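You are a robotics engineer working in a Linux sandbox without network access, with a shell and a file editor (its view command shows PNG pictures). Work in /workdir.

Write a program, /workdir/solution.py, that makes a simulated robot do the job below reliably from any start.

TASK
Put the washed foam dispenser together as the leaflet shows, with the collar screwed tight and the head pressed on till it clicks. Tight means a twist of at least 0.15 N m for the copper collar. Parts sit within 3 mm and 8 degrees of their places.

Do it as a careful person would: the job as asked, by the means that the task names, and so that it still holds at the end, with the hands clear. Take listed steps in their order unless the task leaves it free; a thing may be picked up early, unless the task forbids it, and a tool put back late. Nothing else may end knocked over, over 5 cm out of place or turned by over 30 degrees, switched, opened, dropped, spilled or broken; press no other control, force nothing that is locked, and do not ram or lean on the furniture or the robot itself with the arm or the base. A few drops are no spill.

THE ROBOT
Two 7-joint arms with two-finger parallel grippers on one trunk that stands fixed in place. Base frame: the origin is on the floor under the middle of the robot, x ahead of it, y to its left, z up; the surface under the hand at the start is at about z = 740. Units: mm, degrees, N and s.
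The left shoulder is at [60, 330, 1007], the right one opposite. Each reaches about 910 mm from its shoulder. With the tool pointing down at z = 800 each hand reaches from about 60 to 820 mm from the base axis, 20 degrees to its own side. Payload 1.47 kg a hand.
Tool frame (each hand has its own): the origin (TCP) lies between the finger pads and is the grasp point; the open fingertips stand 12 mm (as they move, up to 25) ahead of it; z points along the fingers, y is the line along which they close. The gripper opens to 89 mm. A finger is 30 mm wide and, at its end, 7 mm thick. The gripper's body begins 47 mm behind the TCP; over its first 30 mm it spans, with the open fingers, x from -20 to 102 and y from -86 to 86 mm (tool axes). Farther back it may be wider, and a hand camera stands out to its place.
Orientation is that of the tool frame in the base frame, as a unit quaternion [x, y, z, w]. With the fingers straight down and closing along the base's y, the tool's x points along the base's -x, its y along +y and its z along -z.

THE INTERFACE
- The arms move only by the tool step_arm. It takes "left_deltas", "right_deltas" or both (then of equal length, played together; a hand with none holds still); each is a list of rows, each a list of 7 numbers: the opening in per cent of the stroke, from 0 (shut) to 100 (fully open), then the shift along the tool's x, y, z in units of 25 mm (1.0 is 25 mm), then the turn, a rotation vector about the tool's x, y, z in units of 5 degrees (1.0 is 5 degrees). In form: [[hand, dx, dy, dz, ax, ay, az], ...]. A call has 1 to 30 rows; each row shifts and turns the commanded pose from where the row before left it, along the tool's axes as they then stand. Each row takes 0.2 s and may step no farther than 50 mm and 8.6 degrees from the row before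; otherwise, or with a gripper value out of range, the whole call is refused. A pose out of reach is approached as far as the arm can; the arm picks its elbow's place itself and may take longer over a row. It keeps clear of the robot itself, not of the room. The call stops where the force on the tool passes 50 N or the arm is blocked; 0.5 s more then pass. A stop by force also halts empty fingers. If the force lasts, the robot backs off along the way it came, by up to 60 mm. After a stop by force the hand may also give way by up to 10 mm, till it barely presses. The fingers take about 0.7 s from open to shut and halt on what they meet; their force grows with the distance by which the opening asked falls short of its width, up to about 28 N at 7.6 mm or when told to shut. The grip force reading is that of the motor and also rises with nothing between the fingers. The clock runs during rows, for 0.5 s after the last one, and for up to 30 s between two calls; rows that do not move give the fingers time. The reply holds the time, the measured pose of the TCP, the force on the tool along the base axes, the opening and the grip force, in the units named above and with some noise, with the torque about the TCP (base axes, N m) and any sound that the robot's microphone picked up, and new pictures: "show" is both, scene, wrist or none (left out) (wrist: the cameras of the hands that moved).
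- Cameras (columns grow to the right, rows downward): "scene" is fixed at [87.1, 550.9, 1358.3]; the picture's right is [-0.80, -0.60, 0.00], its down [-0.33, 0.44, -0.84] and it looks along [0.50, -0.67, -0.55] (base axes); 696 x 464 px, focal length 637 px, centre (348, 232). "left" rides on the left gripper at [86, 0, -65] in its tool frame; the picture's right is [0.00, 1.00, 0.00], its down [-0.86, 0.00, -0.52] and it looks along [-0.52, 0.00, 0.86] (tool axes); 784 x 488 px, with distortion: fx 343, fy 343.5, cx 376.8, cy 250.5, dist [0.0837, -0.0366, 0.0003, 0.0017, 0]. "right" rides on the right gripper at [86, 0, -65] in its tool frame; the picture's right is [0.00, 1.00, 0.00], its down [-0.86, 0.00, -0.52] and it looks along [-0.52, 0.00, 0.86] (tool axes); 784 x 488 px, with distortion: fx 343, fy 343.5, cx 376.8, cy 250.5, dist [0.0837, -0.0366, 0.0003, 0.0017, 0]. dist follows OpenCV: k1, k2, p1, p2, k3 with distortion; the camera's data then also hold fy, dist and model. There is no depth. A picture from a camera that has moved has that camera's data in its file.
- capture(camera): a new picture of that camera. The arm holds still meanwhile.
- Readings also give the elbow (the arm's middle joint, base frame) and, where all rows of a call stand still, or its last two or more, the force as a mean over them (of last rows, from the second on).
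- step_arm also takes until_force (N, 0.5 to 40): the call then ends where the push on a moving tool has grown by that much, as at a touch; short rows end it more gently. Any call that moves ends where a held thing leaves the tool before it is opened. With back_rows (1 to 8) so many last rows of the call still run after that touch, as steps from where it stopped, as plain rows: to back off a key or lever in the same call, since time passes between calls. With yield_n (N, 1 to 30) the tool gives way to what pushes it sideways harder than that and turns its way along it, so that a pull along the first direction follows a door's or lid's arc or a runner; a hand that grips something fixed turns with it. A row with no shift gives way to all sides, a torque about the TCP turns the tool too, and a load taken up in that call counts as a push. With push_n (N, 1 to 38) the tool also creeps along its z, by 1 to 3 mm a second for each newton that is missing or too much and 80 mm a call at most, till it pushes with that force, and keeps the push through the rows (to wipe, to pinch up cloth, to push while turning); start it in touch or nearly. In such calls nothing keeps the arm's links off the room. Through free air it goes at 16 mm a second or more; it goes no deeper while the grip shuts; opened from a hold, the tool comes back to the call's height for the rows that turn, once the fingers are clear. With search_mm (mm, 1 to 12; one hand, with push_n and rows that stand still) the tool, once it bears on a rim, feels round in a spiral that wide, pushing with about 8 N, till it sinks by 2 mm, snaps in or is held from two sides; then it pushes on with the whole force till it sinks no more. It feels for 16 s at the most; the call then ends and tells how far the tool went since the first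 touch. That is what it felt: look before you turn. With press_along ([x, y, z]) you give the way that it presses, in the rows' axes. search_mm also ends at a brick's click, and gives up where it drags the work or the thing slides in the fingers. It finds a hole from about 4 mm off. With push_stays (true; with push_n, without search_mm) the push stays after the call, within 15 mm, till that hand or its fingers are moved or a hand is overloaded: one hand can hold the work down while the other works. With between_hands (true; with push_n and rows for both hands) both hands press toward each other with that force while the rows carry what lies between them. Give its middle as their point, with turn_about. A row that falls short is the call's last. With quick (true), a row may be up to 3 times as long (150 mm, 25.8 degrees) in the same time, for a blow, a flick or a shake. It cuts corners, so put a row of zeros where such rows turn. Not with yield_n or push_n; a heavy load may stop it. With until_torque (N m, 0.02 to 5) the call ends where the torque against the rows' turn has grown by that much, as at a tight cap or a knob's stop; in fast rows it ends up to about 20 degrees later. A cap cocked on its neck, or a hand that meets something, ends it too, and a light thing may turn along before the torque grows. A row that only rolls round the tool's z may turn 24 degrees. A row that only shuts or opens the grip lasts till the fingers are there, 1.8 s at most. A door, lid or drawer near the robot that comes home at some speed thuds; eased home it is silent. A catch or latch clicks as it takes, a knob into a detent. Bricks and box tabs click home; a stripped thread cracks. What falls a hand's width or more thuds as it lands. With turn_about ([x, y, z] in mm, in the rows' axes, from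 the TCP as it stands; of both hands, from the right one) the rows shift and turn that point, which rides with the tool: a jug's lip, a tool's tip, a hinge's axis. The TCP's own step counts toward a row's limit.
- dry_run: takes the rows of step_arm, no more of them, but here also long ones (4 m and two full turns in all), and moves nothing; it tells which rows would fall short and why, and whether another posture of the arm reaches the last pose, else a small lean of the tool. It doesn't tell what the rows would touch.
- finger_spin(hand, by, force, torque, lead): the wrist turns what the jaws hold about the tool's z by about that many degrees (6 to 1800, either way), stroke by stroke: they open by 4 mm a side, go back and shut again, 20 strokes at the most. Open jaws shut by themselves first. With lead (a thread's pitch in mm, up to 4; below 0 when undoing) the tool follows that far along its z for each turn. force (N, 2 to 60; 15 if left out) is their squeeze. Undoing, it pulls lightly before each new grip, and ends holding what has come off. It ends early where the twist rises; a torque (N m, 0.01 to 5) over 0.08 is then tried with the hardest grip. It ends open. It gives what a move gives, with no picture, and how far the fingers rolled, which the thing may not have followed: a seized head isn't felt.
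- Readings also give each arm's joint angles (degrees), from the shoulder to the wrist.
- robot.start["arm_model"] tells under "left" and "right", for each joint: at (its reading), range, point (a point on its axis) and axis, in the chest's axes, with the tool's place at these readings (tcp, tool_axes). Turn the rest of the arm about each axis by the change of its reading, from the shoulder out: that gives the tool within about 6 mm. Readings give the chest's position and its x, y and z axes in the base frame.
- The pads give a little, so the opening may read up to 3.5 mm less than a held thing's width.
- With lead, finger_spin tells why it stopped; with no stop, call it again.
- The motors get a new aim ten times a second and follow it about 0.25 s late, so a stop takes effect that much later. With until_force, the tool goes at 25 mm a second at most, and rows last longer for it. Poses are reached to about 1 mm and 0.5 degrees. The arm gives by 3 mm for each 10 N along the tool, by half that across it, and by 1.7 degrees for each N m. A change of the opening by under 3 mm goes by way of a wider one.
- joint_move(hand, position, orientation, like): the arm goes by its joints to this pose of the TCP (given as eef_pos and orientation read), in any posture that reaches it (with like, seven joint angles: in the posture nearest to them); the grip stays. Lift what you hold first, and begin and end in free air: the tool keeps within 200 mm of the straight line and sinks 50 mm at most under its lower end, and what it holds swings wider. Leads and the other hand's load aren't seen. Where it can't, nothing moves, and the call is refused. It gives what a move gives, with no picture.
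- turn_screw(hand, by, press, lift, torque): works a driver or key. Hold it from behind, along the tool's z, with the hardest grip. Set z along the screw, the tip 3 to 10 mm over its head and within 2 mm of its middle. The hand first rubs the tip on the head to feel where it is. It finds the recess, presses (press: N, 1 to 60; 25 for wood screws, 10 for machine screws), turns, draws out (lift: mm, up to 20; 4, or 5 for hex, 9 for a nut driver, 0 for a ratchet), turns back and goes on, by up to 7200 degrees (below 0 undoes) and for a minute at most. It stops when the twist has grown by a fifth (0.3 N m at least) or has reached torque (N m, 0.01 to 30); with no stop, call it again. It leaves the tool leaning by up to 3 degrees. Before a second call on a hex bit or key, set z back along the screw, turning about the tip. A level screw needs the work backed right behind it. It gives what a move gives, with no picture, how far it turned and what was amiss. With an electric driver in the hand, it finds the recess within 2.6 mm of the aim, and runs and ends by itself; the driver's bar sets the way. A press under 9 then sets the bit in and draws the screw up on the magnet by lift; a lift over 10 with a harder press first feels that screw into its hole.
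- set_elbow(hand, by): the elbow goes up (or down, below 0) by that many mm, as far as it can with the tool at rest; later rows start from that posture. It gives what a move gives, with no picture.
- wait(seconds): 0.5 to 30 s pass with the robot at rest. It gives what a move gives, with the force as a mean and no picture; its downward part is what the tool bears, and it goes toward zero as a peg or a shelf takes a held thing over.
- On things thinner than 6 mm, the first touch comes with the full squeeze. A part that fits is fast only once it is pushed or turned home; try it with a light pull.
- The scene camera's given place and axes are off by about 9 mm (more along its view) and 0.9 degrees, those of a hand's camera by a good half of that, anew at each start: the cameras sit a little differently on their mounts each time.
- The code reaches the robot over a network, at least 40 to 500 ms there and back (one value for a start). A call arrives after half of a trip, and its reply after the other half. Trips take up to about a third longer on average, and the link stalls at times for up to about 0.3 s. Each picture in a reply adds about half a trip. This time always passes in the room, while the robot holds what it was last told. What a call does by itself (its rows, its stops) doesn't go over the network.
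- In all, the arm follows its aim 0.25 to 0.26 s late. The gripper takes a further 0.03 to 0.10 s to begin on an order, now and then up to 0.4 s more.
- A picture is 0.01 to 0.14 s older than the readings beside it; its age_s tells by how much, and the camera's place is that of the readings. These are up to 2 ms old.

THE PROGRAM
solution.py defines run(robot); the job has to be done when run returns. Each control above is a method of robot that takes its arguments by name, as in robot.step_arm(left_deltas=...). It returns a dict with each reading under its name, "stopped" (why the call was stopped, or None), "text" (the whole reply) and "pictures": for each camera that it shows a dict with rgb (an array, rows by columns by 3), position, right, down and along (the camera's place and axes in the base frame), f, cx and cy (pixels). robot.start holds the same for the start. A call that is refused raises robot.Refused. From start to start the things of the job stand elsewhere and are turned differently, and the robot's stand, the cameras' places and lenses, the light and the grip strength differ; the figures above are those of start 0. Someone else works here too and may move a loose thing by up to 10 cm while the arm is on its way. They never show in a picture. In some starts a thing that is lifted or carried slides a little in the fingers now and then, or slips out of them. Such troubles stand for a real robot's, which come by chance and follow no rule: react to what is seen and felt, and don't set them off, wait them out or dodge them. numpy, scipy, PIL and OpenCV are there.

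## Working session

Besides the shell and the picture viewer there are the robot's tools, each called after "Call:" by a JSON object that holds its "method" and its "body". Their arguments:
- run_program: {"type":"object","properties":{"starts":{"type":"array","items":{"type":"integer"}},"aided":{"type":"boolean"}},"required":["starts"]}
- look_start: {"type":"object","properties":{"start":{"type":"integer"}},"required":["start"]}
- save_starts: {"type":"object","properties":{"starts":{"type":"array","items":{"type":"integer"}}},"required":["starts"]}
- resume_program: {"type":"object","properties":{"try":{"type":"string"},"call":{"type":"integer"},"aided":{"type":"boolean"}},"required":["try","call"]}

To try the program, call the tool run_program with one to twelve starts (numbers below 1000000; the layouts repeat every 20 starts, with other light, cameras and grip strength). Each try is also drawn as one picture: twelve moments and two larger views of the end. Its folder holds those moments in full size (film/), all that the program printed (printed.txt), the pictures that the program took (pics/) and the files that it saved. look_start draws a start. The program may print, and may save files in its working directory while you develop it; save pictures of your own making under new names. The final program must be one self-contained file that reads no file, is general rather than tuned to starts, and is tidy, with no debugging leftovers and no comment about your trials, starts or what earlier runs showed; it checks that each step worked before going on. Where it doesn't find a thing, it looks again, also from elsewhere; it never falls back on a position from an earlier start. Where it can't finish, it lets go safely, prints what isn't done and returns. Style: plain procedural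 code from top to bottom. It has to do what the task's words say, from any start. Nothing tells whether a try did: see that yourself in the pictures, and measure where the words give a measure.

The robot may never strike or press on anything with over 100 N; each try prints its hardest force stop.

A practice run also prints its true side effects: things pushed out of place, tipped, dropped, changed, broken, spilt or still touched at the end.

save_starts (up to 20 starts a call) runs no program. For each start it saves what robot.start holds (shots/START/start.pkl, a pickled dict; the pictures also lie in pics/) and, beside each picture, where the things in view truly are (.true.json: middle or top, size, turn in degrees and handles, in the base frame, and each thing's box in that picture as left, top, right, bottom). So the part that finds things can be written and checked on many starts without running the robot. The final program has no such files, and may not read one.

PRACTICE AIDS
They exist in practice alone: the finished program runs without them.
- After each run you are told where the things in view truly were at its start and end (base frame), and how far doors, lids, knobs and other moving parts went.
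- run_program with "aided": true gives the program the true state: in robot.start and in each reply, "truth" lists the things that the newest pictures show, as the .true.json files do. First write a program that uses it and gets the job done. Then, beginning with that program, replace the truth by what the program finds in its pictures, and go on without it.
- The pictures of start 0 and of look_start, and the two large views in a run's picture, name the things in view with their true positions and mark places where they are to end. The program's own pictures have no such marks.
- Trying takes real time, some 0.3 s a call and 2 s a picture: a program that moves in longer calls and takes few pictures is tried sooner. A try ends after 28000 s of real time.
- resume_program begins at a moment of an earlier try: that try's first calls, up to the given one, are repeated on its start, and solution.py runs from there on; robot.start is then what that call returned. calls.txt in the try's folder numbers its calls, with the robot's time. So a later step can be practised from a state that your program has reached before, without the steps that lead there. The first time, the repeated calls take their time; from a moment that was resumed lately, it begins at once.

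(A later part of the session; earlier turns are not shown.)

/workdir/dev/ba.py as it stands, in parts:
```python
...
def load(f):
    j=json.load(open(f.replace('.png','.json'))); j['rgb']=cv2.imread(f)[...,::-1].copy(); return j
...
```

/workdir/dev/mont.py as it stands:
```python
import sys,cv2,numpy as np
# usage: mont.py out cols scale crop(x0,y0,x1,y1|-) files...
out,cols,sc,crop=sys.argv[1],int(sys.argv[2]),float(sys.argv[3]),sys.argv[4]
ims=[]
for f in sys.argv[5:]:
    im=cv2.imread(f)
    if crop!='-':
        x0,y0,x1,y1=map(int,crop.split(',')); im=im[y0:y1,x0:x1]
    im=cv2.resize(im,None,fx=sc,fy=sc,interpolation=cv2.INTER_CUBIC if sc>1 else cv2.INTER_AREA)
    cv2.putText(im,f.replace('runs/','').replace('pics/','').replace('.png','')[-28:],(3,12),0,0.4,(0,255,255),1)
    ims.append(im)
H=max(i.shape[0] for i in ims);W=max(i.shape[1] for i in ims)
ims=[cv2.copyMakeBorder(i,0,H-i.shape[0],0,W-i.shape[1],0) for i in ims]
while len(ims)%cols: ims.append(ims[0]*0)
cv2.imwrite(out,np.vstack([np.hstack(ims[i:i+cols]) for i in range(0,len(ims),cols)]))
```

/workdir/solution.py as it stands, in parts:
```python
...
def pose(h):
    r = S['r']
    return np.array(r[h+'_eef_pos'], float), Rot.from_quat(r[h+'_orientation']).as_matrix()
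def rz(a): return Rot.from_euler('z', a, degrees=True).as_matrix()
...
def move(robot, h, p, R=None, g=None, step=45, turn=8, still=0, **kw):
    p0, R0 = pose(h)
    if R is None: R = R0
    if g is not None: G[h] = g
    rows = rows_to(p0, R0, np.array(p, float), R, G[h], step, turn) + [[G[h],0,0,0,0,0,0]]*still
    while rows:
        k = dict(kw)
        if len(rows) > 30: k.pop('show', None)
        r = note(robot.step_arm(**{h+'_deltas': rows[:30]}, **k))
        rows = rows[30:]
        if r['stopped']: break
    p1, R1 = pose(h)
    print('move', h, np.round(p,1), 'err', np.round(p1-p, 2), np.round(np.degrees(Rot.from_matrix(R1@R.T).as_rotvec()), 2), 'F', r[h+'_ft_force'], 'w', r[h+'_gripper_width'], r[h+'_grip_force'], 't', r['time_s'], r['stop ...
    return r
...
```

View /workdir/v/a.png

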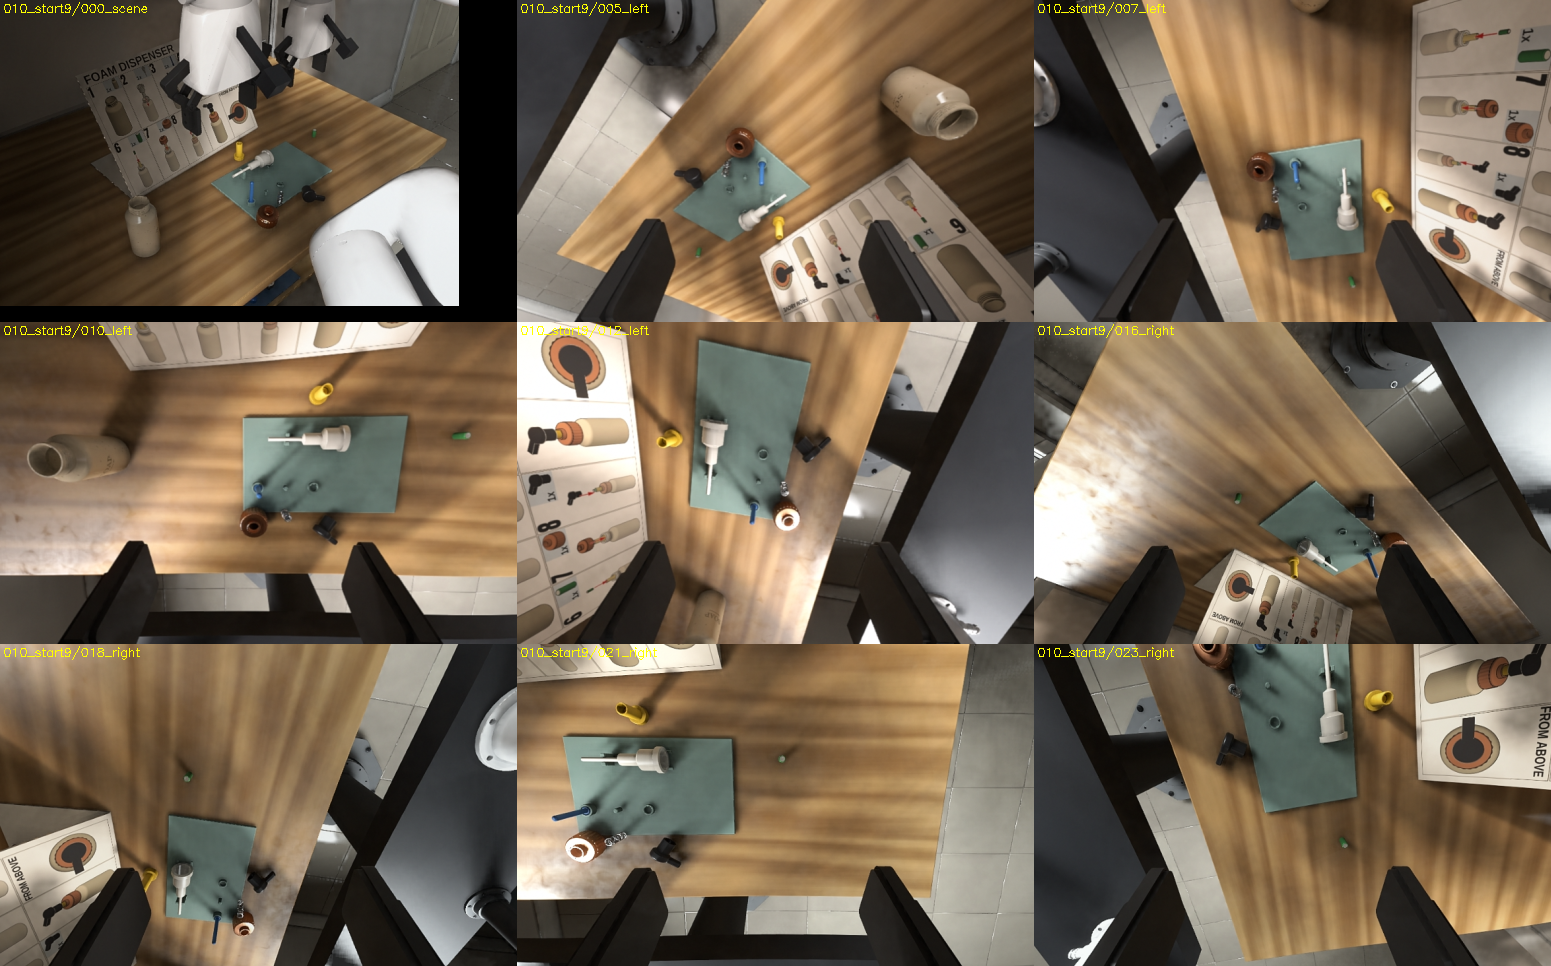

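Call:
{"method": "run_program", "body": {"starts": [20,21,2,23,27,28,32,33,15,36,37,38], "aided": true}}

```text
start 20: the program ran to its end; ended at 35 s after 20 calls; force stops 0; side effects: none; picture: runs/011_start20/film.png
truly, at the start (base frame, mm): stoneware dispenser middle [564.0, 68.0, 802.0], turned 21.0 degrees; pump barrel middle [514.0, -147.0, 764.0], turned 90.0 degrees; valve rod middle [434.0, -73.0, 778.0], turned -90.0 degrees; pump spring middle [415.0, 54.0, 758.0], turned -1.0 degrees; pump piston middle [446.0, -107.0, 768.0], turned -2.0 degrees; foam screen middle [404.0, 109.0, 751.0], turned -174.0 degrees; copper collar middle [372.0, -204.0, 759.0], turned 50.0 degrees; foamer head middle [599.0, -224.0, 757.0], turned 54.0 degrees; small silicone mat middle [469.0, -178.0, 753.0], turned -90.0 degrees; foam dispenser leaflet middle [763.0, -17.0, 873.0], turned -89.0 degrees
truly, at the end (base frame, mm): stoneware dispenser middle [564.0, 68.0, 802.0], turned 21.0 degrees; pump barrel middle [514.0, -147.0, 764.0], turned 90.0 degrees; valve rod middle [434.0, -73.0, 778.0], turned -90.0 degrees; pump spring middle [415.0, 54.0, 758.0], turned -1.0 degrees; pump piston middle [446.0, -107.0, 768.0], turned -2.0 degrees; foam screen middle [404.0, 109.0, 751.0], turned -174.0 degrees; copper collar middle [372.0, -204.0, 759.0], turned 50.0 degrees; foamer head middle [599.0, -224.0, 757.0], turned 54.0 degrees
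2.7 []
jm r [ 350. -250. 1040.] err [ 0.1  0.2 -0.6] dq 58.0 qerr [-1. -0.  1.  0.  1. -0. -0.] dt 2.0 []
jm r [ 450. -230. 1040.] err [-0.4  0.  -0.2] dq 48.0 qerr [ 2. -0. -2.  0. -1. -0.  1.] dt 2.1 []
jm r [ 470. -150. 1040.] err [-0.4  0.  -0.3] dq 66.0 qerr [ 2.  0. -2. -0. -1.  0.  0.] dt 2.4 []
jm r [ 450.  -30. 1040.] err [0.  0.7 0.4] dq 81.0 qerr [ 0. -0. -0.  0. -0. -0.  0.] dt 2.9 []
jm r [ 250. -500. 1060.] err [-0.3  0.   0. ] dq 83.0 qerr [ 1.  0. -1.  0. -1.  0.  1.] dt 2.9 []

start 21: the program ran to its end; ended at 37 s after 20 calls; force stops 0; side effects: none; picture: runs/011_start21/film.png
truly, at the start (base frame, mm): stoneware dispenser middle [442.0, 207.0, 802.0], turned 70.0 degrees; pump barrel middle [473.0, 13.0, 764.0], turned 90.0 degrees; valve rod middle [393.0, 87.0, 778.0], turned -90.0 degrees; pump spring middle [503.0, 274.0, 758.0], turned -11.0 degrees; pump piston middle [577.0, 0.0, 763.0], turned 29.0 degrees; foam screen middle [353.0, -67.0, 756.0], turned 23.0 degrees; copper collar middle [588.0, -103.0, 756.0], turned 31.0 degrees; foamer head middle [395.0, -209.0, 757.0], turned -34.0 degrees; small silicone mat middle [428.0, -18.0, 753.0], turned -90.0 degrees; foam dispenser leaflet middle [704.0, 265.0, 873.0], turned -102.0 degrees
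truly, at the end (base frame, mm): stoneware dispenser middle [442.0, 207.0, 802.0], turned 70.0 degrees; pump barrel middle [473.0, 13.0, 764.0], turned 90.0 degrees; valve rod middle [393.0, 87.0, 778.0], turned -90.0 degrees; pump spring middle [503.0, 274.0, 758.0], turned -11.0 degrees; pump piston middle [577.0, 0.0, 763.0], turned 29.0 degrees; foam screen middle [353.0, -67.0, 756.0], turned 23.0 degrees; copper collar middle [588.0, -103.0, 756.0], turned 31.0 degrees; foamer head middle [395.0, -209.0, 757.0], turned -34.0 degrees
3.0 []
jm r [ 350. -250. 1040.] err [-0.3  0.7  0.2] dq 58.0 qerr [-1. -0.  1.  0.  1.  0. -1.] dt 2.2 []
jm r [ 450. -230. 1040.] err [ 0.6 -0.2 -0.4] dq 47.0 qerr [ 2.  0. -2. -0. -0.  0.  0.] dt 2.3 []
jm r [ 470. -150. 1040.] err [0.4 0.2 0.1] dq 65.0 qerr [ 2.  0. -2. -0. -1.  0.  0.] dt 2.7 []
jm r [ 450.  -30. 1040.] err [-0.5  0.   0.4] dq 81.0 qerr [ 0. -0. -0.  0. -0. -0.  0.] dt 2.9 []
jm r [ 250. -500. 1060.] err [-0.2 -0.4  0. ] dq 83.0 qerr [ 1.  0. -1. -0. -1.  0.  1.] dt 3.0 []

start 2: the program ran to its end; ended at 38 s after 20 calls; force stops 0; side effects: none; picture: runs/011_start2/film.png
truly, at the start (base frame, mm): stoneware dispenser middle [466.0, 134.0, 802.0], turned -154.0 degrees; pump barrel middle [442.0, -41.0, 764.0], turned 90.0 degrees; valve rod middle [363.0, 34.0, 778.0], turned -91.0 degrees; pump spring middle [402.0, -1.0, 763.0], turned -172.0 degrees; pump piston middle [348.0, 204.0, 763.0], turned 23.0 degrees; foam screen middle [501.0, -77.0, 751.0], turned -106.0 degrees; copper collar middle [301.0, 108.0, 756.0], turned -101.0 degrees; foamer head middle [272.0, -15.0, 757.0], turned -69.0 degrees; small silicone mat middle [397.0, -72.0, 753.0], turned -91.0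 degrees; foam dispenser leaflet middle [668.0, 72.0, 873.0], turned -104.0 degrees
truly, at the end (base frame, mm): stoneware dispenser middle [466.0, 134.0, 802.0], turned -154.0 degrees; pump barrel middle [442.0, -41.0, 764.0], turned 90.0 degrees; valve rod middle [363.0, 34.0, 778.0], turned -91.0 degrees; pump spring middle [402.0, -1.0, 763.0], turned -172.0 degrees; pump piston middle [348.0, 204.0, 763.0], turned 23.0 degrees; foam screen middle [501.0, -77.0, 751.0], turned -106.0 degrees; copper collar middle [301.0, 108.0, 756.0], turned -101.0 degrees; foamer head middle [272.0, -15.0, 757.0], turned -69.0 degrees
dt 3.3 []
jm r [ 350. -250. 1040.] err [ 0.1  0.6 -0.2] dq 58.0 qerr [-1.  0.  1. -0.  1.  0. -1.] dt 2.3 []
jm r [ 450. -230. 1040.] err [ 0.7  0.5 -0.1] dq 47.0 qerr [ 2.  0. -2. -0. -0.  0.  0.] dt 2.8 []
jm r [ 470. -150. 1040.] err [0.  0.2 0.3] dq 65.0 qerr [ 2.  0. -1. -0. -1.  0.  1.] dt 3.1 []
jm r [ 450.  -30. 1040.] err [0.  0.  0.3] dq 82.0 qerr [ 0.  0. -0. -0.  0.  0. -0.] dt 3.3 []
jm r [ 250. -500. 1060.] err [-0.5  0.   0.3] dq 83.0 qerr [ 1. -0. -1.  0. -1. -0.  1.] dt 3.5 []

start 23: the program ran to its end; ended at 43 s after 20 calls; force stops 0; side effects: none; picture: runs/011_start23/film.png
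truly, at the start (base frame, mm): stoneware dispenser middle [493.0, 93.0, 802.0], turned 126.0 degrees; pump barrel middle [435.0, -89.0, 764.0], turned 90.0 degrees; valve rod middle [355.0, -15.0, 778.0], turned -90.0 degrees; pump spring middle [365.0, 204.0, 758.0], turned -7.0 degrees; pump piston middle [349.0, 157.0, 763.0], turned -62.0 degrees; foam screen middle [353.0, -329.0, 751.0], turned 151.0 degrees; copper collar middle [307.0, -151.0, 761.0], turned 180.0 degrees; foamer head middle [457.0, -308.0, 757.0], turned 24.0 degrees; small silicone mat middle [390.0, -120.0, 753.0], turned -90.0 degrees; foam dispenser leaflet middle [664.0, 93.0, 873.0], turned -92.0 degrees
truly, at the end (base frame, mm): stoneware dispenser middle [493.0, 93.0, 802.0], turned 126.0 degrees; pump barrel middle [435.0, -89.0, 764.0], turned 90.0 degrees; valve rod middle [355.0, -15.0, 778.0], turned -90.0 degrees; pump spring middle [365.0, 204.0, 758.0], turned -7.0 degrees; pump piston middle [349.0, 157.0, 763.0], turned -62.0 degrees; foam screen middle [353.0, -329.0, 751.0], turned 151.0 degrees; copper collar middle [307.0, -151.0, 761.0], turned 180.0 degrees; foamer head middle [457.0, -308.0, 757.0], turned 24.0 degrees
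.] dt 3.5 []
jm r [ 350. -250. 1040.] err [0.  0.4 0.3] dq 58.0 qerr [-1. -0.  1. -0.  0.  0. -0.] dt 2.3 []
jm r [ 450. -230. 1040.] err [0.4 0.3 0.4] dq 48.0 qerr [ 2.  0. -2. -0. -0.  0.  0.] dt 3.0 []
jm r [ 470. -150. 1040.] err [0.5 0.2 0.2] dq 65.0 qerr [ 2.  0. -2. -0. -1.  0.  0.] dt 3.3 []
jm r [ 450.  -30. 1040.] err [ 0.2  0.3 -0.4] dq 81.0 qerr [ 0.  0. -0.  0. -0. -0.  0.] dt 3.6 []
jm r [ 250. -500. 1060.] err [-0.4  0.2  0.2] dq 83.0 qerr [ 1. -0. -1.  0. -1.  0.  1.] dt 3.6 []

start 27: the program ran to its end; ended at 34 s after 20 calls; force stops 0; side effects: none; picture: runs/011_start27/film.png
truly, at the start (base frame, mm): stoneware dispenser middle [518.0, 192.0, 802.0], turned -44.0 degrees; pump barrel middle [548.0, 8.0, 764.0], turned 91.0 degrees; valve rod middle [467.0, 81.0, 778.0], turned -89.0 degrees; pump spring middle [464.0, 267.0, 758.0], turned 163.0 degrees; pump piston middle [624.0, 136.0, 763.0], turned -165.0 degrees; foam screen middle [610.0, -86.0, 751.0], turned 9.0 degrees; copper collar middle [519.0, -166.0, 760.0], turned 159.0 degrees; foamer head middle [390.0, 208.0, 757.0], turned 57.0 degrees; small silicone mat middle [503.0, -24.0, 753.0], turned -89.0 degrees; foam dispenser leaflet middle [761.0, 82.0, 873.0], turned -87.0 degrees
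truly, at the end (base frame, mm): stoneware dispenser middle [518.0, 192.0, 802.0], turned -44.0 degrees; pump barrel middle [548.0, 8.0, 764.0], turned 91.0 degrees; valve rod middle [467.0, 81.0, 778.0], turned -89.0 degrees; pump spring middle [464.0, 267.0, 758.0], turned 163.0 degrees; pump piston middle [624.0, 136.0, 763.0], turned -165.0 degrees; foam screen middle [610.0, -86.0, 751.0], turned 9.0 degrees; copper collar middle [519.0, -166.0, 760.0], turned 159.0 degrees; foamer head middle [390.0, 208.0, 757.0], turned 57.0 degrees
 []
jm r [ 350. -250. 1040.] err [-0.2 -0.1 -0.1] dq 58.0 qerr [-1. -0.  1.  0.  1.  0. -1.] dt 1.9 []
jm r [ 450. -230. 1040.] err [-0.1  0.4  0. ] dq 47.0 qerr [ 2.  0. -2. -0. -0.  0.  0.] dt 2.0 []
jm r [ 470. -150. 1040.] err [-0.2 -0.1 -0.2] dq 65.0 qerr [ 2. -0. -2.  0. -1. -0.  0.] dt 2.4 []
jm r [ 450.  -30. 1040.] err [-0.4  0.2  0.2] dq 81.0 qerr [ 0.  0. -0. -0. -0.  0.  0.] dt 2.7 []
jm r [ 250. -500. 1060.] err [-1.  -0.1  0.4] dq 83.0 qerr [ 1.  0. -1. -0. -1.  0.  1.] dt 2.6 []

start 28: the program ran to its end; ended at 37 s after 20 calls; force stops 0; side effects: none; picture: runs/011_start28/film.png
truly, at the start (base frame, mm): stoneware dispenser middle [508.0, 194.0, 802.0], turned 115.0 degrees; pump barrel middle [532.0, -97.0, 764.0], turned 88.0 degrees; valve rod middle [455.0, -19.0, 778.0], turned -92.0 degrees; pump spring middle [625.0, -67.0, 758.0], turned -118.0 degrees; pump piston middle [515.0, 64.0, 763.0], turned -98.0 degrees; foam screen middle [484.0, 115.0, 751.0], turned -44.0 degrees; copper collar middle [614.0, -160.0, 756.0], turned -97.0 degrees; foamer head middle [504.0, -328.0, 757.0], turned -171.0 degrees; small silicone mat middle [486.0, -126.0, 753.0], turned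 -92.0 degrees; foam dispenser leaflet middle [756.0, 20.0, 873.0], turned -92.0 degrees
truly, at the end (base frame, mm): stoneware dispenser middle [508.0, 194.0, 802.0], turned 115.0 degrees; pump barrel middle [532.0, -97.0, 764.0], turned 88.0 degrees; valve rod middle [455.0, -19.0, 778.0], turned -92.0 degrees; pump spring middle [625.0, -67.0, 758.0], turned -118.0 degrees; pump piston middle [515.0, 64.0, 763.0], turned -98.0 degrees; foam screen middle [484.0, 115.0, 751.0], turned -44.0 degrees; copper collar middle [614.0, -160.0, 756.0], turned -97.0 degrees; foamer head middle [504.0, -328.0, 757.0], turned -171.0 degrees
dt 2.9 []
jm r [ 350. -250. 1040.] err [0.7 0.5 0.1] dq 58.0 qerr [-1.  0.  1. -0.  1.  0. -1.] dt 2.2 []
jm r [ 450. -230. 1040.] err [-0.2  0.7 -0.1] dq 47.0 qerr [ 2.  0. -2. -0. -1.  0.  1.] dt 2.3 []
jm r [ 470. -150. 1040.] err [0.3 0.4 0.2] dq 66.0 qerr [ 2.  0. -2. -0. -1.  0.  0.] dt 2.7 []
jm r [ 450.  -30. 1040.] err [ 0.1  0.3 -0.5] dq 81.0 qerr [ 0.  0. -0. -0. -0.  0.  0.] dt 3.0 []
jm r [ 250. -500. 1060.] err [ 0.   0.  -0.2] dq 83.0 qerr [ 1. -0. -1.  0. -0. -0.  1.] dt 3.1 []

start 32: the program ran to its end; ended at 33 s after 20 calls; force stops 0; side effects: none; picture: runs/011_start32/film.png
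truly, at the start (base frame, mm): stoneware dispenser middle [382.0, 274.0, 802.0], turned -122.0 degrees; pump barrel middle [435.0, 11.0, 764.0], turned 91.0 degrees; valve rod middle [355.0, 85.0, 778.0], turned -90.0 degrees; pump spring middle [501.0, -30.0, 758.0], turned 10.0 degrees; pump piston middle [505.0, 53.0, 763.0], turned -9.0 degrees; foam screen middle [507.0, 147.0, 751.0], turned 47.0 degrees; copper collar middle [266.0, -170.0, 756.0], turned 26.0 degrees; foamer head middle [531.0, -106.0, 757.0], turned 48.0 degrees; small silicone mat middle [390.0, -20.0, 753.0], turned -90.0 degrees; foam dispenser leaflet middle [653.0, 176.0, 873.0], turned -87.0 degrees
truly, at the end (base frame, mm): stoneware dispenser middle [382.0, 274.0, 802.0], turned -122.0 degrees; pump barrel middle [435.0, 11.0, 764.0], turned 91.0 degrees; valve rod middle [355.0, 85.0, 778.0], turned -90.0 degrees; pump spring middle [501.0, -30.0, 758.0], turned 10.0 degrees; pump piston middle [505.0, 53.0, 763.0], turned -9.0 degrees; foam screen middle [507.0, 147.0, 751.0], turned 47.0 degrees; copper collar middle [266.0, -170.0, 756.0], turned 26.0 degrees; foamer head middle [531.0, -106.0, 757.0], turned 48.0 degrees
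 []
jm r [ 350. -250. 1040.] err [ 0.   0.9 -0.3] dq 58.0 qerr [-1. -0.  1.  0.  1. -0. -0.] dt 2.1 []
jm r [ 450. -230. 1040.] err [ 0.2  0.  -0.9] dq 48.0 qerr [ 2. -0. -2.  0. -1. -0.  0.] dt 2.2 []
jm r [ 470. -150. 1040.] err [ 0.  -0.2  0.3] dq 65.0 qerr [ 2.  0. -2. -0. -1.  0.  1.] dt 2.7 []
jm r [ 450.  -30. 1040.] err [ 0.1  0.  -0.1] dq 82.0 qerr [ 0.  0. -0.  0. -0.  0. -0.] dt 2.9 []
jm r [ 250. -500. 1060.] err [-0.1 -0.1  0.3] dq 83.0 qerr [ 1. -0. -1.  0. -0. -0.  1.] dt 2.8 []

start 33: the program ran to its end; ended at 38 s after 20 calls; force stops 0; side effects: none; picture: runs/011_start33/film.png
truly, at the start (base frame, mm): stoneware dispenser middle [504.0, 173.0, 802.0], turned 8.0 degrees; pump barrel middle [435.0, -39.0, 764.0], turned 90.0 degrees; valve rod middle [355.0, 35.0, 778.0], turned -90.0 degrees; pump spring middle [444.0, -254.0, 758.0], turned -150.0 degrees; pump piston middle [271.0, -175.0, 763.0], turned 45.0 degrees; foam screen middle [477.0, -16.0, 751.0], turned -172.0 degrees; copper collar middle [459.0, 71.0, 759.0], turned -174.0 degrees; foamer head middle [482.0, -193.0, 757.0], turned -19.0 degrees; small silicone mat middle [390.0, -70.0, 753.0], turned -90.0 degrees; foam dispenser leaflet middle [659.0, 88.0, 873.0], turned -90.0 degrees
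truly, at the end (base frame, mm): stoneware dispenser middle [504.0, 173.0, 802.0], turned 8.0 degrees; pump barrel middle [435.0, -39.0, 764.0], turned 90.0 degrees; valve rod middle [355.0, 35.0, 778.0], turned -90.0 degrees; pump spring middle [444.0, -254.0, 758.0], turned -150.0 degrees; pump piston middle [271.0, -175.0, 763.0], turned 45.0 degrees; foam screen middle [477.0, -16.0, 751.0], turned -172.0 degrees; copper collar middle [459.0, 71.0, 759.0], turned -174.0 degrees; foamer head middle [482.0, -193.0, 757.0], turned -19.0 degrees
3.1 []
jm r [ 350. -250. 1040.] err [ 0.3 -0.2 -0.4] dq 58.0 qerr [-1.  0.  1.  0.  1.  0. -1.] dt 2.1 []
jm r [ 450. -230. 1040.] err [ 0.1 -0.2  0. ] dq 47.0 qerr [ 2. -0. -2.  0. -0. -0.  0.] dt 2.5 []
jm r [ 470. -150. 1040.] err [0.4 0.4 0.3] dq 65.0 qerr [ 2.  0. -1. -0. -1.  0.  1.] dt 2.8 []
jm r [ 450.  -30. 1040.] err [ 0.1  0.1 -0.2] dq 82.0 qerr [ 0. -0. -0.  0. -0. -0.  0.] dt 3.2 []
jm r [ 250. -500. 1060.] err [-0.6 -0.6 -0.2] dq 83.0 qerr [ 1. -0. -1.  0. -1. -0.  1.] dt 3.1 []

start 15: the program ran to its end; ended at 31 s after 20 calls; force stops 0; side effects: none; picture: runs/011_start15/film.png
truly, at the start (base frame, mm): stoneware dispenser middle [380.0, 300.0, 802.0], turned 22.0 degrees; pump barrel middle [535.0, 61.0, 764.0], turned 90.0 degrees; valve rod middle [455.0, 135.0, 778.0], turned -90.0 degrees; pump spring middle [483.0, 100.0, 763.0], turned -131.0 degrees; pump piston middle [534.0, 290.0, 763.0], turned 19.0 degrees; foam screen middle [396.0, 1.0, 745.0], turned 90.0 degrees; copper collar middle [343.0, -53.0, 756.0], turned 72.0 degrees; foamer head middle [629.0, -87.0, 757.0], turned 78.0 degrees; small silicone mat middle [490.0, 30.0, 753.0], turned -90.0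 degrees; foam dispenser leaflet middle [742.0, 192.0, 873.0], turned -88.0 degrees
truly, at the end (base frame, mm): stoneware dispenser middle [380.0, 300.0, 802.0], turned 22.0 degrees; pump barrel middle [535.0, 61.0, 764.0], turned 90.0 degrees; valve rod middle [455.0, 135.0, 778.0], turned -90.0 degrees; pump spring middle [483.0, 100.0, 763.0], turned -131.0 degrees; pump piston middle [534.0, 290.0, 763.0], turned 19.0 degrees; foam screen middle [396.0, 1.0, 745.0], turned 90.0 degrees; copper collar middle [343.0, -53.0, 756.0], turned 72.0 degrees; foamer head middle [629.0, -87.0, 757.0], turned 78.0 degrees
.] dt 2.7 []
jm r [ 350. -250. 1040.] err [0.1 0.4 0.2] dq 59.0 qerr [-1.  0.  1. -0.  1.  0. -1.] dt 2.0 []
jm r [ 450. -230. 1040.] err [0.4 0.6 0.2] dq 47.0 qerr [ 2.  0. -2. -0. -1.  0.  0.] dt 2.0 []
jm r [ 470. -150. 1040.] err [ 0.3 -0.2 -0.2] dq 65.0 qerr [ 2.  0. -2. -0. -1.  0.  0.] dt 2.4 []
jm r [ 450.  -30. 1040.] err [0.3 0.2 0. ] dq 81.0 qerr [ 0.  0. -0. -0. -0.  0.  0.] dt 2.7 []
jm r [ 250. -500. 1060.] err [-0.6  0.1  0.5] dq 83.0 qerr [ 1. -0. -1.  0. -1.  0.  1.] dt 2.7 []

start 36: the program ran to its end; ended at 35 s after 20 calls; force stops 0; side effects: none; picture: runs/011_start36/film.png
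truly, at the start (base frame, mm): stoneware dispenser middle [408.0, 133.0, 802.0], turned -71.0 degrees; pump barrel middle [535.0, -39.0, 764.0], turned 91.0 degrees; valve rod middle [455.0, 35.0, 778.0], turned -90.0 degrees; pump spring middle [583.0, 29.0, 758.0], turned -36.0 degrees; pump piston middle [353.0, -126.0, 763.0], turned 148.0 degrees; foam screen middle [561.0, 191.0, 751.0], turned 116.0 degrees; copper collar middle [390.0, -276.0, 756.0], turned -116.0 degrees; foamer head middle [607.0, -30.0, 757.0], turned 30.0 degrees; small silicone mat middle [490.0, -70.0, 753.0], turned -90.0 degrees; foam dispenser leaflet middle [765.0, 112.0, 873.0], turned -88.0 degrees
truly, at the end (base frame, mm): stoneware dispenser middle [408.0, 133.0, 802.0], turned -71.0 degrees; pump barrel middle [535.0, -39.0, 764.0], turned 91.0 degrees; valve rod middle [455.0, 35.0, 778.0], turned -90.0 degrees; pump spring middle [583.0, 29.0, 758.0], turned -36.0 degrees; pump piston middle [353.0, -126.0, 763.0], turned 148.0 degrees; foam screen middle [561.0, 191.0, 751.0], turned 116.0 degrees; copper collar middle [390.0, -276.0, 756.0], turned -116.0 degrees; foamer head middle [607.0, -30.0, 757.0], turned 30.0 degrees
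 []
jm r [ 350. -250. 1040.] err [ 0.6  0.5 -0.2] dq 58.0 qerr [-1.  0.  1. -0.  1.  0. -1.] dt 2.0 []
jm r [ 450. -230. 1040.] err [ 0.6  0.1 -0.1] dq 47.0 qerr [ 2.  0. -2. -0. -0. -0.  0.] dt 2.1 []
jm r [ 470. -150. 1040.] err [-0.1  0.  -0.1] dq 65.0 qerr [ 2. -0. -1.  0. -1. -0.  0.] dt 2.5 []
jm r [ 450.  -30. 1040.] err [-0.4  0.8  0.2] dq 82.0 qerr [ 0. -0. -0.  0. -0. -0.  0.] dt 2.7 []
jm r [ 250. -500. 1060.] err [-0.6 -0.7 -0.1] dq 83.0 qerr [ 1. -0. -1.  0. -1. -0.  1.] dt 2.7 []

start 37: the program ran to its end; ended at 37 s after 20 calls; force stops 0; side effects: none; picture: runs/011_start37/film.png
truly, at the start (base frame, mm): stoneware dispenser middle [302.0, 241.0, 802.0], turned -123.0 degrees; pump barrel middle [435.0, 11.0, 764.0], turned 91.0 degrees; valve rod middle [355.0, 85.0, 778.0], turned -90.0 degrees; pump spring middle [261.0, 67.0, 758.0], turned 151.0 degrees; pump piston middle [397.0, 245.0, 763.0], turned 36.0 degrees; foam screen middle [388.0, -56.0, 756.0], turned 125.0 degrees; copper collar middle [240.0, -21.0, 756.0], turned 169.0 degrees; foamer head middle [541.0, -84.0, 757.0], turned -150.0 degrees; small silicone mat middle [390.0, -20.0, 753.0], turned -90.0 degrees; foam dispenser leaflet middle [641.0, 269.0, 873.0], turned -75.0 degrees
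truly, at the end (base frame, mm): stoneware dispenser middle [302.0, 241.0, 802.0], turned -123.0 degrees; pump barrel middle [435.0, 11.0, 764.0], turned 91.0 degrees; valve rod middle [355.0, 85.0, 778.0], turned -90.0 degrees; pump spring middle [261.0, 67.0, 758.0], turned 151.0 degrees; pump piston middle [397.0, 245.0, 763.0], turned 36.0 degrees; foam screen middle [388.0, -56.0, 756.0], turned 125.0 degrees; copper collar middle [240.0, -21.0, 756.0], turned 169.0 degrees; foamer head middle [541.0, -84.0, 757.0], turned -150.0 degrees
3.3 []
jm r [ 350. -250. 1040.] err [-0.2  0.3  0. ] dq 59.0 qerr [-1.  0.  1. -0.  1.  0. -1.] dt 2.3 []
jm r [ 450. -230. 1040.] err [0.4 0.5 0.3] dq 47.0 qerr [ 2.  0. -2. -0. -1.  0.  0.] dt 2.6 []
jm r [ 470. -150. 1040.] err [-0.2  0.9  0.2] dq 65.0 qerr [ 2.  0. -1. -0. -1.  0.  1.] dt 3.1 []
jm r [ 450.  -30. 1040.] err [-0.6 -0.1 -0.3] dq 82.0 qerr [ 0. -0. -0.  0. -0. -0.  0.] dt 3.5 []
jm r [ 250. -500. 1060.] err [-0.4  0.1  0.2] dq 83.0 qerr [ 1. -0. -1.  0. -0. -0.  1.] dt 3.4 []

start 38: the program ran to its end; ended at 33 s after 20 calls; force stops 0; side effects: none; picture: runs/011_start38/film.png
truly, at the start (base frame, mm): stoneware dispenser middle [631.0, 211.0, 802.0], turned -59.0 degrees; pump barrel middle [585.0, 11.0, 764.0], turned 91.0 degrees; valve rod middle [505.0, 85.0, 778.0], turned -90.0 degrees; pump spring middle [470.0, 186.0, 758.0], turned -160.0 degrees; pump piston middle [404.0, 7.0, 763.0], turned -154.0 degrees; foam screen middle [420.0, 47.0, 751.0], turned 103.0 degrees; copper collar middle [420.0, -134.0, 756.0], turned 59.0 degrees; foamer head middle [660.0, -84.0, 757.0], turned -64.0 degrees; small silicone mat middle [540.0, -20.0, 753.0], turned -90.0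 degrees
truly, at the end (base frame, mm): stoneware dispenser middle [631.0, 211.0, 802.0], turned -59.0 degrees; pump barrel middle [585.0, 11.0, 764.0], turned 91.0 degrees; valve rod middle [505.0, 85.0, 778.0], turned -90.0 degrees; pump spring middle [470.0, 186.0, 758.0], turned -160.0 degrees; pump piston middle [404.0, 7.0, 763.0], turned -154.0 degrees; foam screen middle [420.0, 47.0, 751.0], turned 103.0 degrees; copper collar middle [420.0, -134.0, 756.0], turned 59.0 degrees; foamer head middle [660.0, -84.0, 757.0], turned -64.0 degrees
2.5 []
jm r [ 350. -250. 1040.] err [ 0.2  1.  -0.1] dq 58.0 qerr [-1.  0.  1. -0.  1.  0. -0.] dt 1.9 []
jm r [ 450. -230. 1040.] err [ 0.5  0.1 -0.3] dq 48.0 qerr [ 2.  0. -2. -0. -0. -0.  0.] dt 1.9 []
jm r [ 470. -150. 1040.] err [-0.3  0.6  0.2] dq 65.0 qerr [ 2.  0. -1. -0. -1.  0.  1.] dt 2.2 []
jm r [ 450.  -30. 1040.] err [0.5 0.1 0.3] dq 82.0 qerr [ 0.  0. -0. -0. -0.  0.  0.] dt 2.6 []
jm r [ 250. -500. 1060.] err [-0.6  0.3  0. ] dq 83.0 qerr [ 1. -0. -1.  0. -1.  0.  1.] dt 2.5 []
```

```bash
cd /workdir; python3 dev/mont.py v/a.png 4 .5 - $(for d in runs/01[01]_*; do ls $d/pics/*right.png | tail -1; done)
```

```text
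(no output)
```

View /workdir/v/a.png

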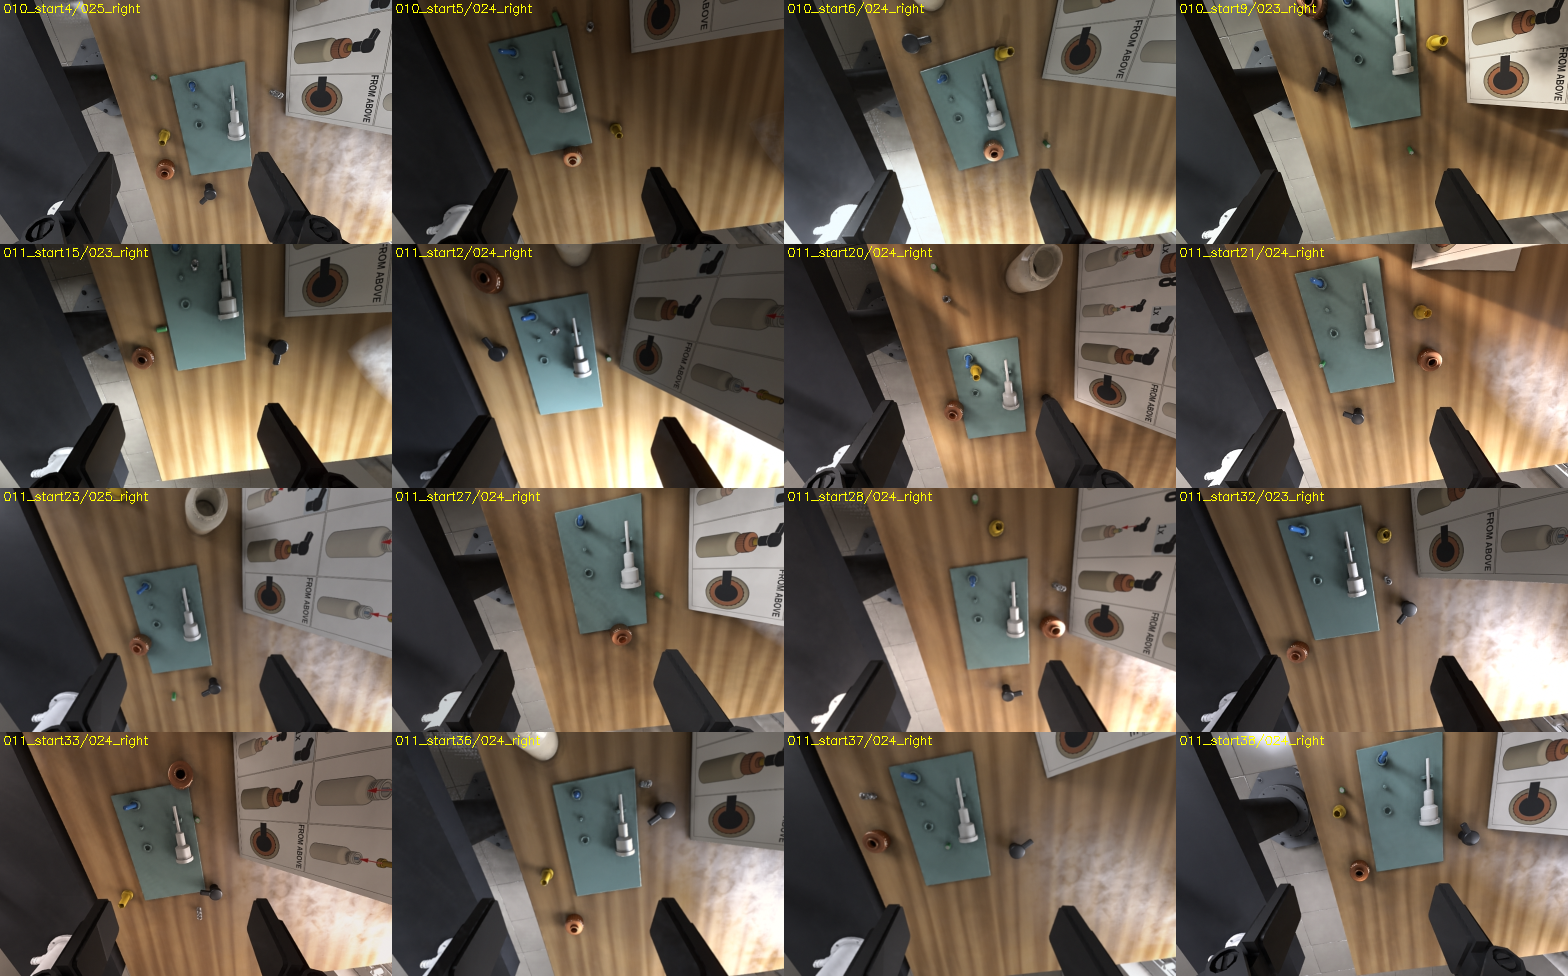

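```bash
cd /workdir
mkdir -p src; cat > src/a_head.py <<'E'
"""Puts the foam dispenser together: barrel, rod, spring, piston, screen, collar, head.

Lengths are in mm and angles in degrees. A pose is a 4 x 4 matrix in the base frame. A thing's own
frame has its origin in the middle of its foot and its z along its axis, upward once assembled.
"""
import itertools

import cv2
import numpy as np
from scipy.optimize import least_squares
from scipy.spatial.transform import Rotation

# ------------------------------------------------------------------ geometry

X, Y, Z = np.eye(3)


def unit(v):
    return v / np.maximum(np.linalg.norm(v, axis=-1, keepdims=True), 1e-9)


def dot(a, b):
    return np.sum(a * b, axis=-1)


def length(v):
    return np.linalg.norm(v, axis=-1)


def wrap(angle):
    return (angle + 180) % 360 - 180


def bearing(v):
    return np.degrees(np.arctan2(v[1], v[0]))


def between(a, b):
    return np.degrees(np.arccos(np.clip(dot(unit(a), unit(b)), -1, 1)))


def shift(v):
    pose = np.eye(4)
    pose[:3, 3] = v
    return pose


def turn(v):
    """The rotation about v by its length."""
    pose = np.eye(4)
    pose[:3, :3] = cv2.Rodrigues(np.radians(np.asarray(v, float)))[0]
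    return pose


def swing(a, b):
    """The smallest rotation that takes direction a to direction b."""
    return turn(unit(np.cross(a, b)) * between(a, b))


def about(point, rotation):
    return shift(point) @ rotation @ shift(-np.asarray(point))


def inverse(pose):
    return np.linalg.inv(pose)


def apply(pose, points):
    return np.asarray(points, float) @ pose[:3, :3].T + pose[:3, 3]


def ring(radius, height, count=48):
    angle = np.linspace(0, 2 * np.pi, count, endpoint=False)
    return np.stack([radius * np.cos(angle), radius * np.sin(angle), np.full(count, float(height))], 1)


def grid(*values):
    return np.stack(np.meshgrid(*values, indexing="ij"), -1).reshape(-1, len(values)).astype(float)


E
cat > src/c_camera.py <<'E'
# ------------------------------------------------------------------ cameras


def make_view(hand, picture):
    """A hand camera's picture, with its pose and the hands' poses at that moment."""
    given = shift(picture["position"])
    given[:3, :3] = Rotation.from_matrix(np.array([picture[k] for k in ("right", "down", "along")]).T).as_matrix()
    lens = np.array([[picture["f"], 0, picture["cx"]], [0, picture.get("fy", picture["f"]), picture["cy"]], [0, 0, 1]])
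    return {"hand": hand, "given": given, "lens": lens, "dist": np.array(picture.get("dist", np.zeros(5)), float),
            "rgb": np.ascontiguousarray(picture["rgb"], np.uint8), "maps": {},
            "hands": {h: (tool(h), opening(h)) for h in HANDS}}


def camera(view):
    return view["given"] @ MOUNT[view["hand"]]


def project(view, points):
    """Pixel coordinates of points; those far outside the field of view land outside the picture."""
    pose = camera(view)
    local = (np.asarray(points, float) - pose[:3, 3]) @ pose[:3, :3]
    depth = np.maximum(local[..., 2], 1.0)
    x, y = np.clip(local[..., 0] / depth, -1.25, 1.25), np.clip(local[..., 1] / depth, -0.9, 0.9)
    k1, k2, p1, p2, k3 = view["dist"]
    r2 = x * x + y * y
    gain = 1 + r2 * (k1 + r2 * (k2 + r2 * k3))
    u = x * gain + 2 * p1 * x * y + p2 * (r2 + 2 * x * x)
    v = y * gain + 2 * p2 * x * y + p1 * (r2 + 2 * y * y)
    lens = view["lens"]
    return np.stack([u * lens[0, 0] + lens[0, 2], v * lens[1, 1] + lens[1, 2]], -1)


def in_picture(view, pixels, border=4):
    rows, columns = view["rgb"].shape[:2]
    return np.all((pixels > border) & (pixels < [columns - 1 - border, rows - 1 - border]), axis=-1)


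def sample(image, pixels):
    """The image's interpolated values at an array of pixel coordinates."""
    flat = pixels.reshape(-1, 2).astype(np.float32)
    padded = np.resize(flat, (len(flat) // 512 + 1, 512, 2))
    values = cv2.remap(image, padded, None, cv2.INTER_LINEAR, borderMode=cv2.BORDER_REPLICATE)
    return values.reshape(-1, *image.shape[2:])[:len(flat)].reshape(pixels.shape[:-1] + image.shape[2:])


def keypoints(view):
    """Directions (in the camera's frame) and descriptors of the picture's distinct spots."""
    if "spots" not in view:
        grey = np.log(cv2.cvtColor(view["rgb"], cv2.COLOR_RGB2GRAY) + np.float32(25))
        even = np.clip(128 + 120 * (grey - cv2.GaussianBlur(grey, None, 30)), 0, 255).astype(np.uint8)
        spots, marks = cv2.SIFT_create(1500, contrastThreshold=0.025, enable_precise_upscale=True).detectAndCompute(even, None)
        pixels = np.array([spot.pt for spot in spots]).reshape(-1, 1, 2)
        flat = cv2.undistortPointsIter(pixels, view["lens"], view["dist"], None, None, (3, 20, 1e-6))[:, 0]
        view["spots"] = unit(np.c_[flat, np.ones(len(flat))]), np.sqrt(marks / marks.sum(1, keepdims=True))
    return view["spots"]


def crossings(pairs):
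    """Where matched rays meet, by how many pixels they miss, and the angle between them."""
    found = []
    for first, second, rays_a, rays_b in pairs:
        pose_a, pose_b = camera(first), camera(second)
        a, b, base = rays_a @ pose_a[:3, :3].T, rays_b @ pose_b[:3, :3].T, pose_b[:3, 3] - pose_a[:3, 3]
        normal = np.cross(a, b)
        sine2 = dot(normal, normal) + 1e-12
        far_a, far_b = dot(np.cross(base, b), normal) / sine2, dot(np.cross(base, a), normal) / sine2
        miss = unit(normal) @ base / np.hypot(far_a, far_b) * first["lens"][0, 0]
        angle = between(a, b) * (np.minimum(far_a, far_b) > 120)
        found.append(np.c_[pose_a[:3, 3] + a * far_a[:, None], miss, angle])
    found = np.concatenate(found)
    return found[:, :3], found[:, 3], found[:, 4]


def calibrate(views):
    """Finds how both cameras sit on their mounts; returns the points of the room seen on the way."""
    pairs = []
    for first, second in itertools.combinations(views, 2):
        (rays_a, marks_a), (rays_b, marks_b) = keypoints(first), keypoints(second)
        matches = [(m.queryIdx, m.trainIdx) for m, n in cv2.BFMatcher().knnMatch(marks_a, marks_b, k=2)
                   if m.distance < 0.8 * n.distance]
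        if matches and length(first["given"][:3, 3] - second["given"][:3, 3]) > 30:
            i, j = np.array(matches).T
            points, miss, angle = crossings([(first, second, rays_a[i], rays_b[j])])
            keep = (abs(miss) < 15) & (angle > 5) & (points[:, 2] > -100)
            pairs.append((first, second, rays_a[i[keep]], rays_b[j[keep]]))

    def misses(errors):
        for hand, error in zip(HANDS, errors.reshape(2, 6)):
            MOUNT[hand] = shift(error[:3] * 3) @ turn(error[3:] * 0.4)
        return np.r_[crossings(pairs)[1], 0.2 * errors]

    errors = np.zeros(12)
    for loss, scale in (("soft_l1", 0.5), ("cauchy", 0.3)):
        errors = least_squares(misses, errors, loss=loss, f_scale=scale, xtol=1e-3, max_nfev=25).x
    misses(errors)
    points, miss, angle = crossings(pairs)
    return points[(abs(miss) < 0.6) & (angle > 10)]


E
cat > src/b_data.py <<'E'
HANDS = ("left", "right")
MOUNT = {h: np.eye(4) for h in HANDS}
READ = {}
def tool(h): return np.eye(4)
def opening(h): return 88
E
cat > dev/lib.py <<'E'
import glob,json,pickle,os,sys,time
for _f in sorted(glob.glob('/workdir/src/*.py')): exec(compile(open(_f).read(),_f,'exec'))
np.set_printoptions(suppress=True,precision=2,linewidth=200)
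NOM=np.eye(4); NOM[:3,:3]=np.array([[0,1,0],[-.8551,0,-.5185],[-.5185,0,.8551]]).T; NOM[:3,3]=[86,0,-65.2]
NAMES={'stoneware dispenser':'bottle','pump barrel':'barrel','valve rod':'rod','pump spring':'spring','pump piston':'piston','foam screen':'screen','copper collar':'collar','foamer head':'head','small silicone mat':'mat','foam dispenser leaflet':'leaflet'}
def setread(h,T,w):
    READ[h+'_eef_pos']=T[:3,3]; READ[h+'_orientation']=Rotation.from_matrix(T[:3,:3]).as_quat(); READ[h+'_gripper_width']=w
def loadview(f,w=88.7):
    j=json.load(open(f.replace('.png','.json'))); j['rgb']=cv2.imread(f)[...,::-1].copy()
    h='left' if 'left' in f else 'right'
    for k in HANDS: setread(k,shift([0,0,3000]),w)
    v=make_view(h,j); v['hands'][h]=(v['given']@inverse(NOM),w); v['file']=f
    return v
def loadrun(d):
    return [loadview(f) for f in sorted(glob.glob(d+'/pics/*.png')) if 'scene' not in f]
def survey_truth(d):
    T={}
    for r in pickle.load(open(d+'/log.pkl','rb')):
        for t in (r['truth'] if isinstance(r,dict) else r): T[NAMES.get(t['name'],t['name'])]=t
    return T
SURV=sorted(glob.glob('/workdir/runs/01[01]_*'))
def calibrated(d):
    V=loadrun(d); c='/workdir/dev/cache/'+os.path.basename(d)+'.pkl'
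    if not os.path.exists(c):
        os.makedirs('/workdir/dev/cache',exist_ok=True)
        for h in HANDS: MOUNT[h]=np.eye(4)
        P=calibrate(V[:10]); pickle.dump((dict(MOUNT),P),open(c,'wb'))
    m,P=pickle.load(open(c,'rb')); MOUNT.update(m)
    return V,P
def six(T): return np.r_[T[:3,3],np.degrees(Rotation.from_matrix(T[:3,:3]).as_rotvec())]
E
cat > dev/t.py <<'E'
exec(open('/workdir/dev/lib.py').read())
for d in SURV:
    t=time.time(); V,P=calibrated(d); t=time.time()-t
    z=P[:,2]; hist=np.histogram(z,np.arange(735.5,749))[0]
    print(d[-8:],len(P),round(t,1),six(MOUNT['left']),six(MOUNT['right']),hist,(z>790).sum(),(z<700).sum())
E
python3 dev/t.py
```

```text
0_start4 828 2.0 [ 4.28 -1.44 -0.83  0.01 -0.22  0.32] [ 2.16  6.32 -6.05 -0.08  0.25 -0.13] [ 3  5  5 11  2  7  4  6  7  8  5  3  3] 587 8
0_start5 1218 1.8 [-1.45  1.51 -3.32 -0.58  0.04  0.17] [  1.93  -3.95 -11.26   0.11  -0.09   0.54] [ 3  6  6 10  4 21 20 18 25 21 18 15  9] 814 3
0_start6 976 1.9 [ 5.66 -1.36 -1.47  0.3  -0.3   0.29] [ 3.01 -5.4  -7.86 -0.16  0.56  0.23] [ 1  3  3 12 11  8 17 13 13 11  8  4  6] 631 2
0_start9 783 1.8 [-0.06 -0.47  2.22 -0.01 -0.13 -0.19] [0.96 0.43 5.76 0.19 0.17 0.37] [ 0  0  5  8  5 11 17  7 10 13  8 12 11] 513 8
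_start15 815 1.9 [ 0.05 -0.44 12.1   0.16 -0.45  0.03] [-2.12  2.81 -3.02  0.2   0.07  0.18] [ 0  5  7  7 18 23 13 13 11  6  7 12  8] 471 6
1_start2 913 2.0 [-1.97  4.4   2.88 -0.64 -0.29 -0.13] [ 2.86 -1.7   8.25  0.2  -0.49 -0.34] [ 1  8  1  6 15  9 10 12 13  8  4  4  5] 650 2
_start20 789 1.8 [-0.64 -3.08  0.03 -0.47 -0.35  0.18] [ 1.51  3.23 -3.28 -0.39 -0.25 -0.01] [ 2  3  3  8  3 11  8 10  5  9  0  6  3] 589 12
_start21 661 1.8 [-0.42  2.16 -2.6   0.75  0.34  0.22] [ 2.71  1.1  -0.87 -0.03  0.2   0.65] [ 4  3  5  5 10 16 18 18 12  7  7  9  9] 377 12
_start23 1432 1.8 [-1.16  0.31  7.6   0.5   0.31 -0.3 ] [-2.71 -0.02 -2.35  0.4  -0.24 -0.28] [ 3  4  8  7 11 13 12 12 16  5  8  5  8] 1127 6
_start27 883 1.8 [ 2.12 -1.43  1.42  0.34 -0.38  0.42] [-2.55  3.23  1.58  0.22  0.18  0.09] [ 3  3  3  1  4 11  3 13  7 13 11 12  7] 552 7
_start28 901 1.9 [ 4.13 -1.21 -4.49 -0.08 -0.11  0.01] [ 3.46 -3.81  5.5  -0.29  0.07 -0.1 ] [ 0  3  2  3  2  8  4  8  7 12  8  7  6] 614 10
_start32 1177 2.1 [-1.94  0.92 -3.7  -0.02 -0.87  0.2 ] [ 2.32 -0.43  3.07 -0.1   0.24 -0.39] [ 1  2  3  4  5  8  9  6  8 11  7  1  2] 894 3
_start33 1214 2.1 [-2.31 -1.75 -7.35  0.05 -0.43 -0.05] [ 3.72 -3.35 -6.88 -0.51  0.2   0.09] [0 4 2 2 3 6 2 4 7 1 6 2 4] 995 4
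_start36 1131 1.7 [-2.54  1.09 -4.68 -0.53 -0.04  0.06] [ 1.98  0.51  5.65 -0.1  -0.11  0.15] [ 1  3  6  3  4  7  3  6 20 15  9  6 11] 735 12
_start37 843 1.8 [ 0.55 -0.12 -2.06 -0.07  0.44 -0.34] [-4.45 -4.58  2.34 -0.21  0.11 -0.38] [ 2  3  9  9 17 16 12 19 16  9 12  5  7] 500 1
_start38 807 1.6 [ 1.82 -5.2  -3.    0.24  0.11 -0.05] [-0.49  8.15 -6.14  0.17  0.09  0.19] [ 7  3 10  7 15 21 14 14 10  8  3  4 11] 463 14
```

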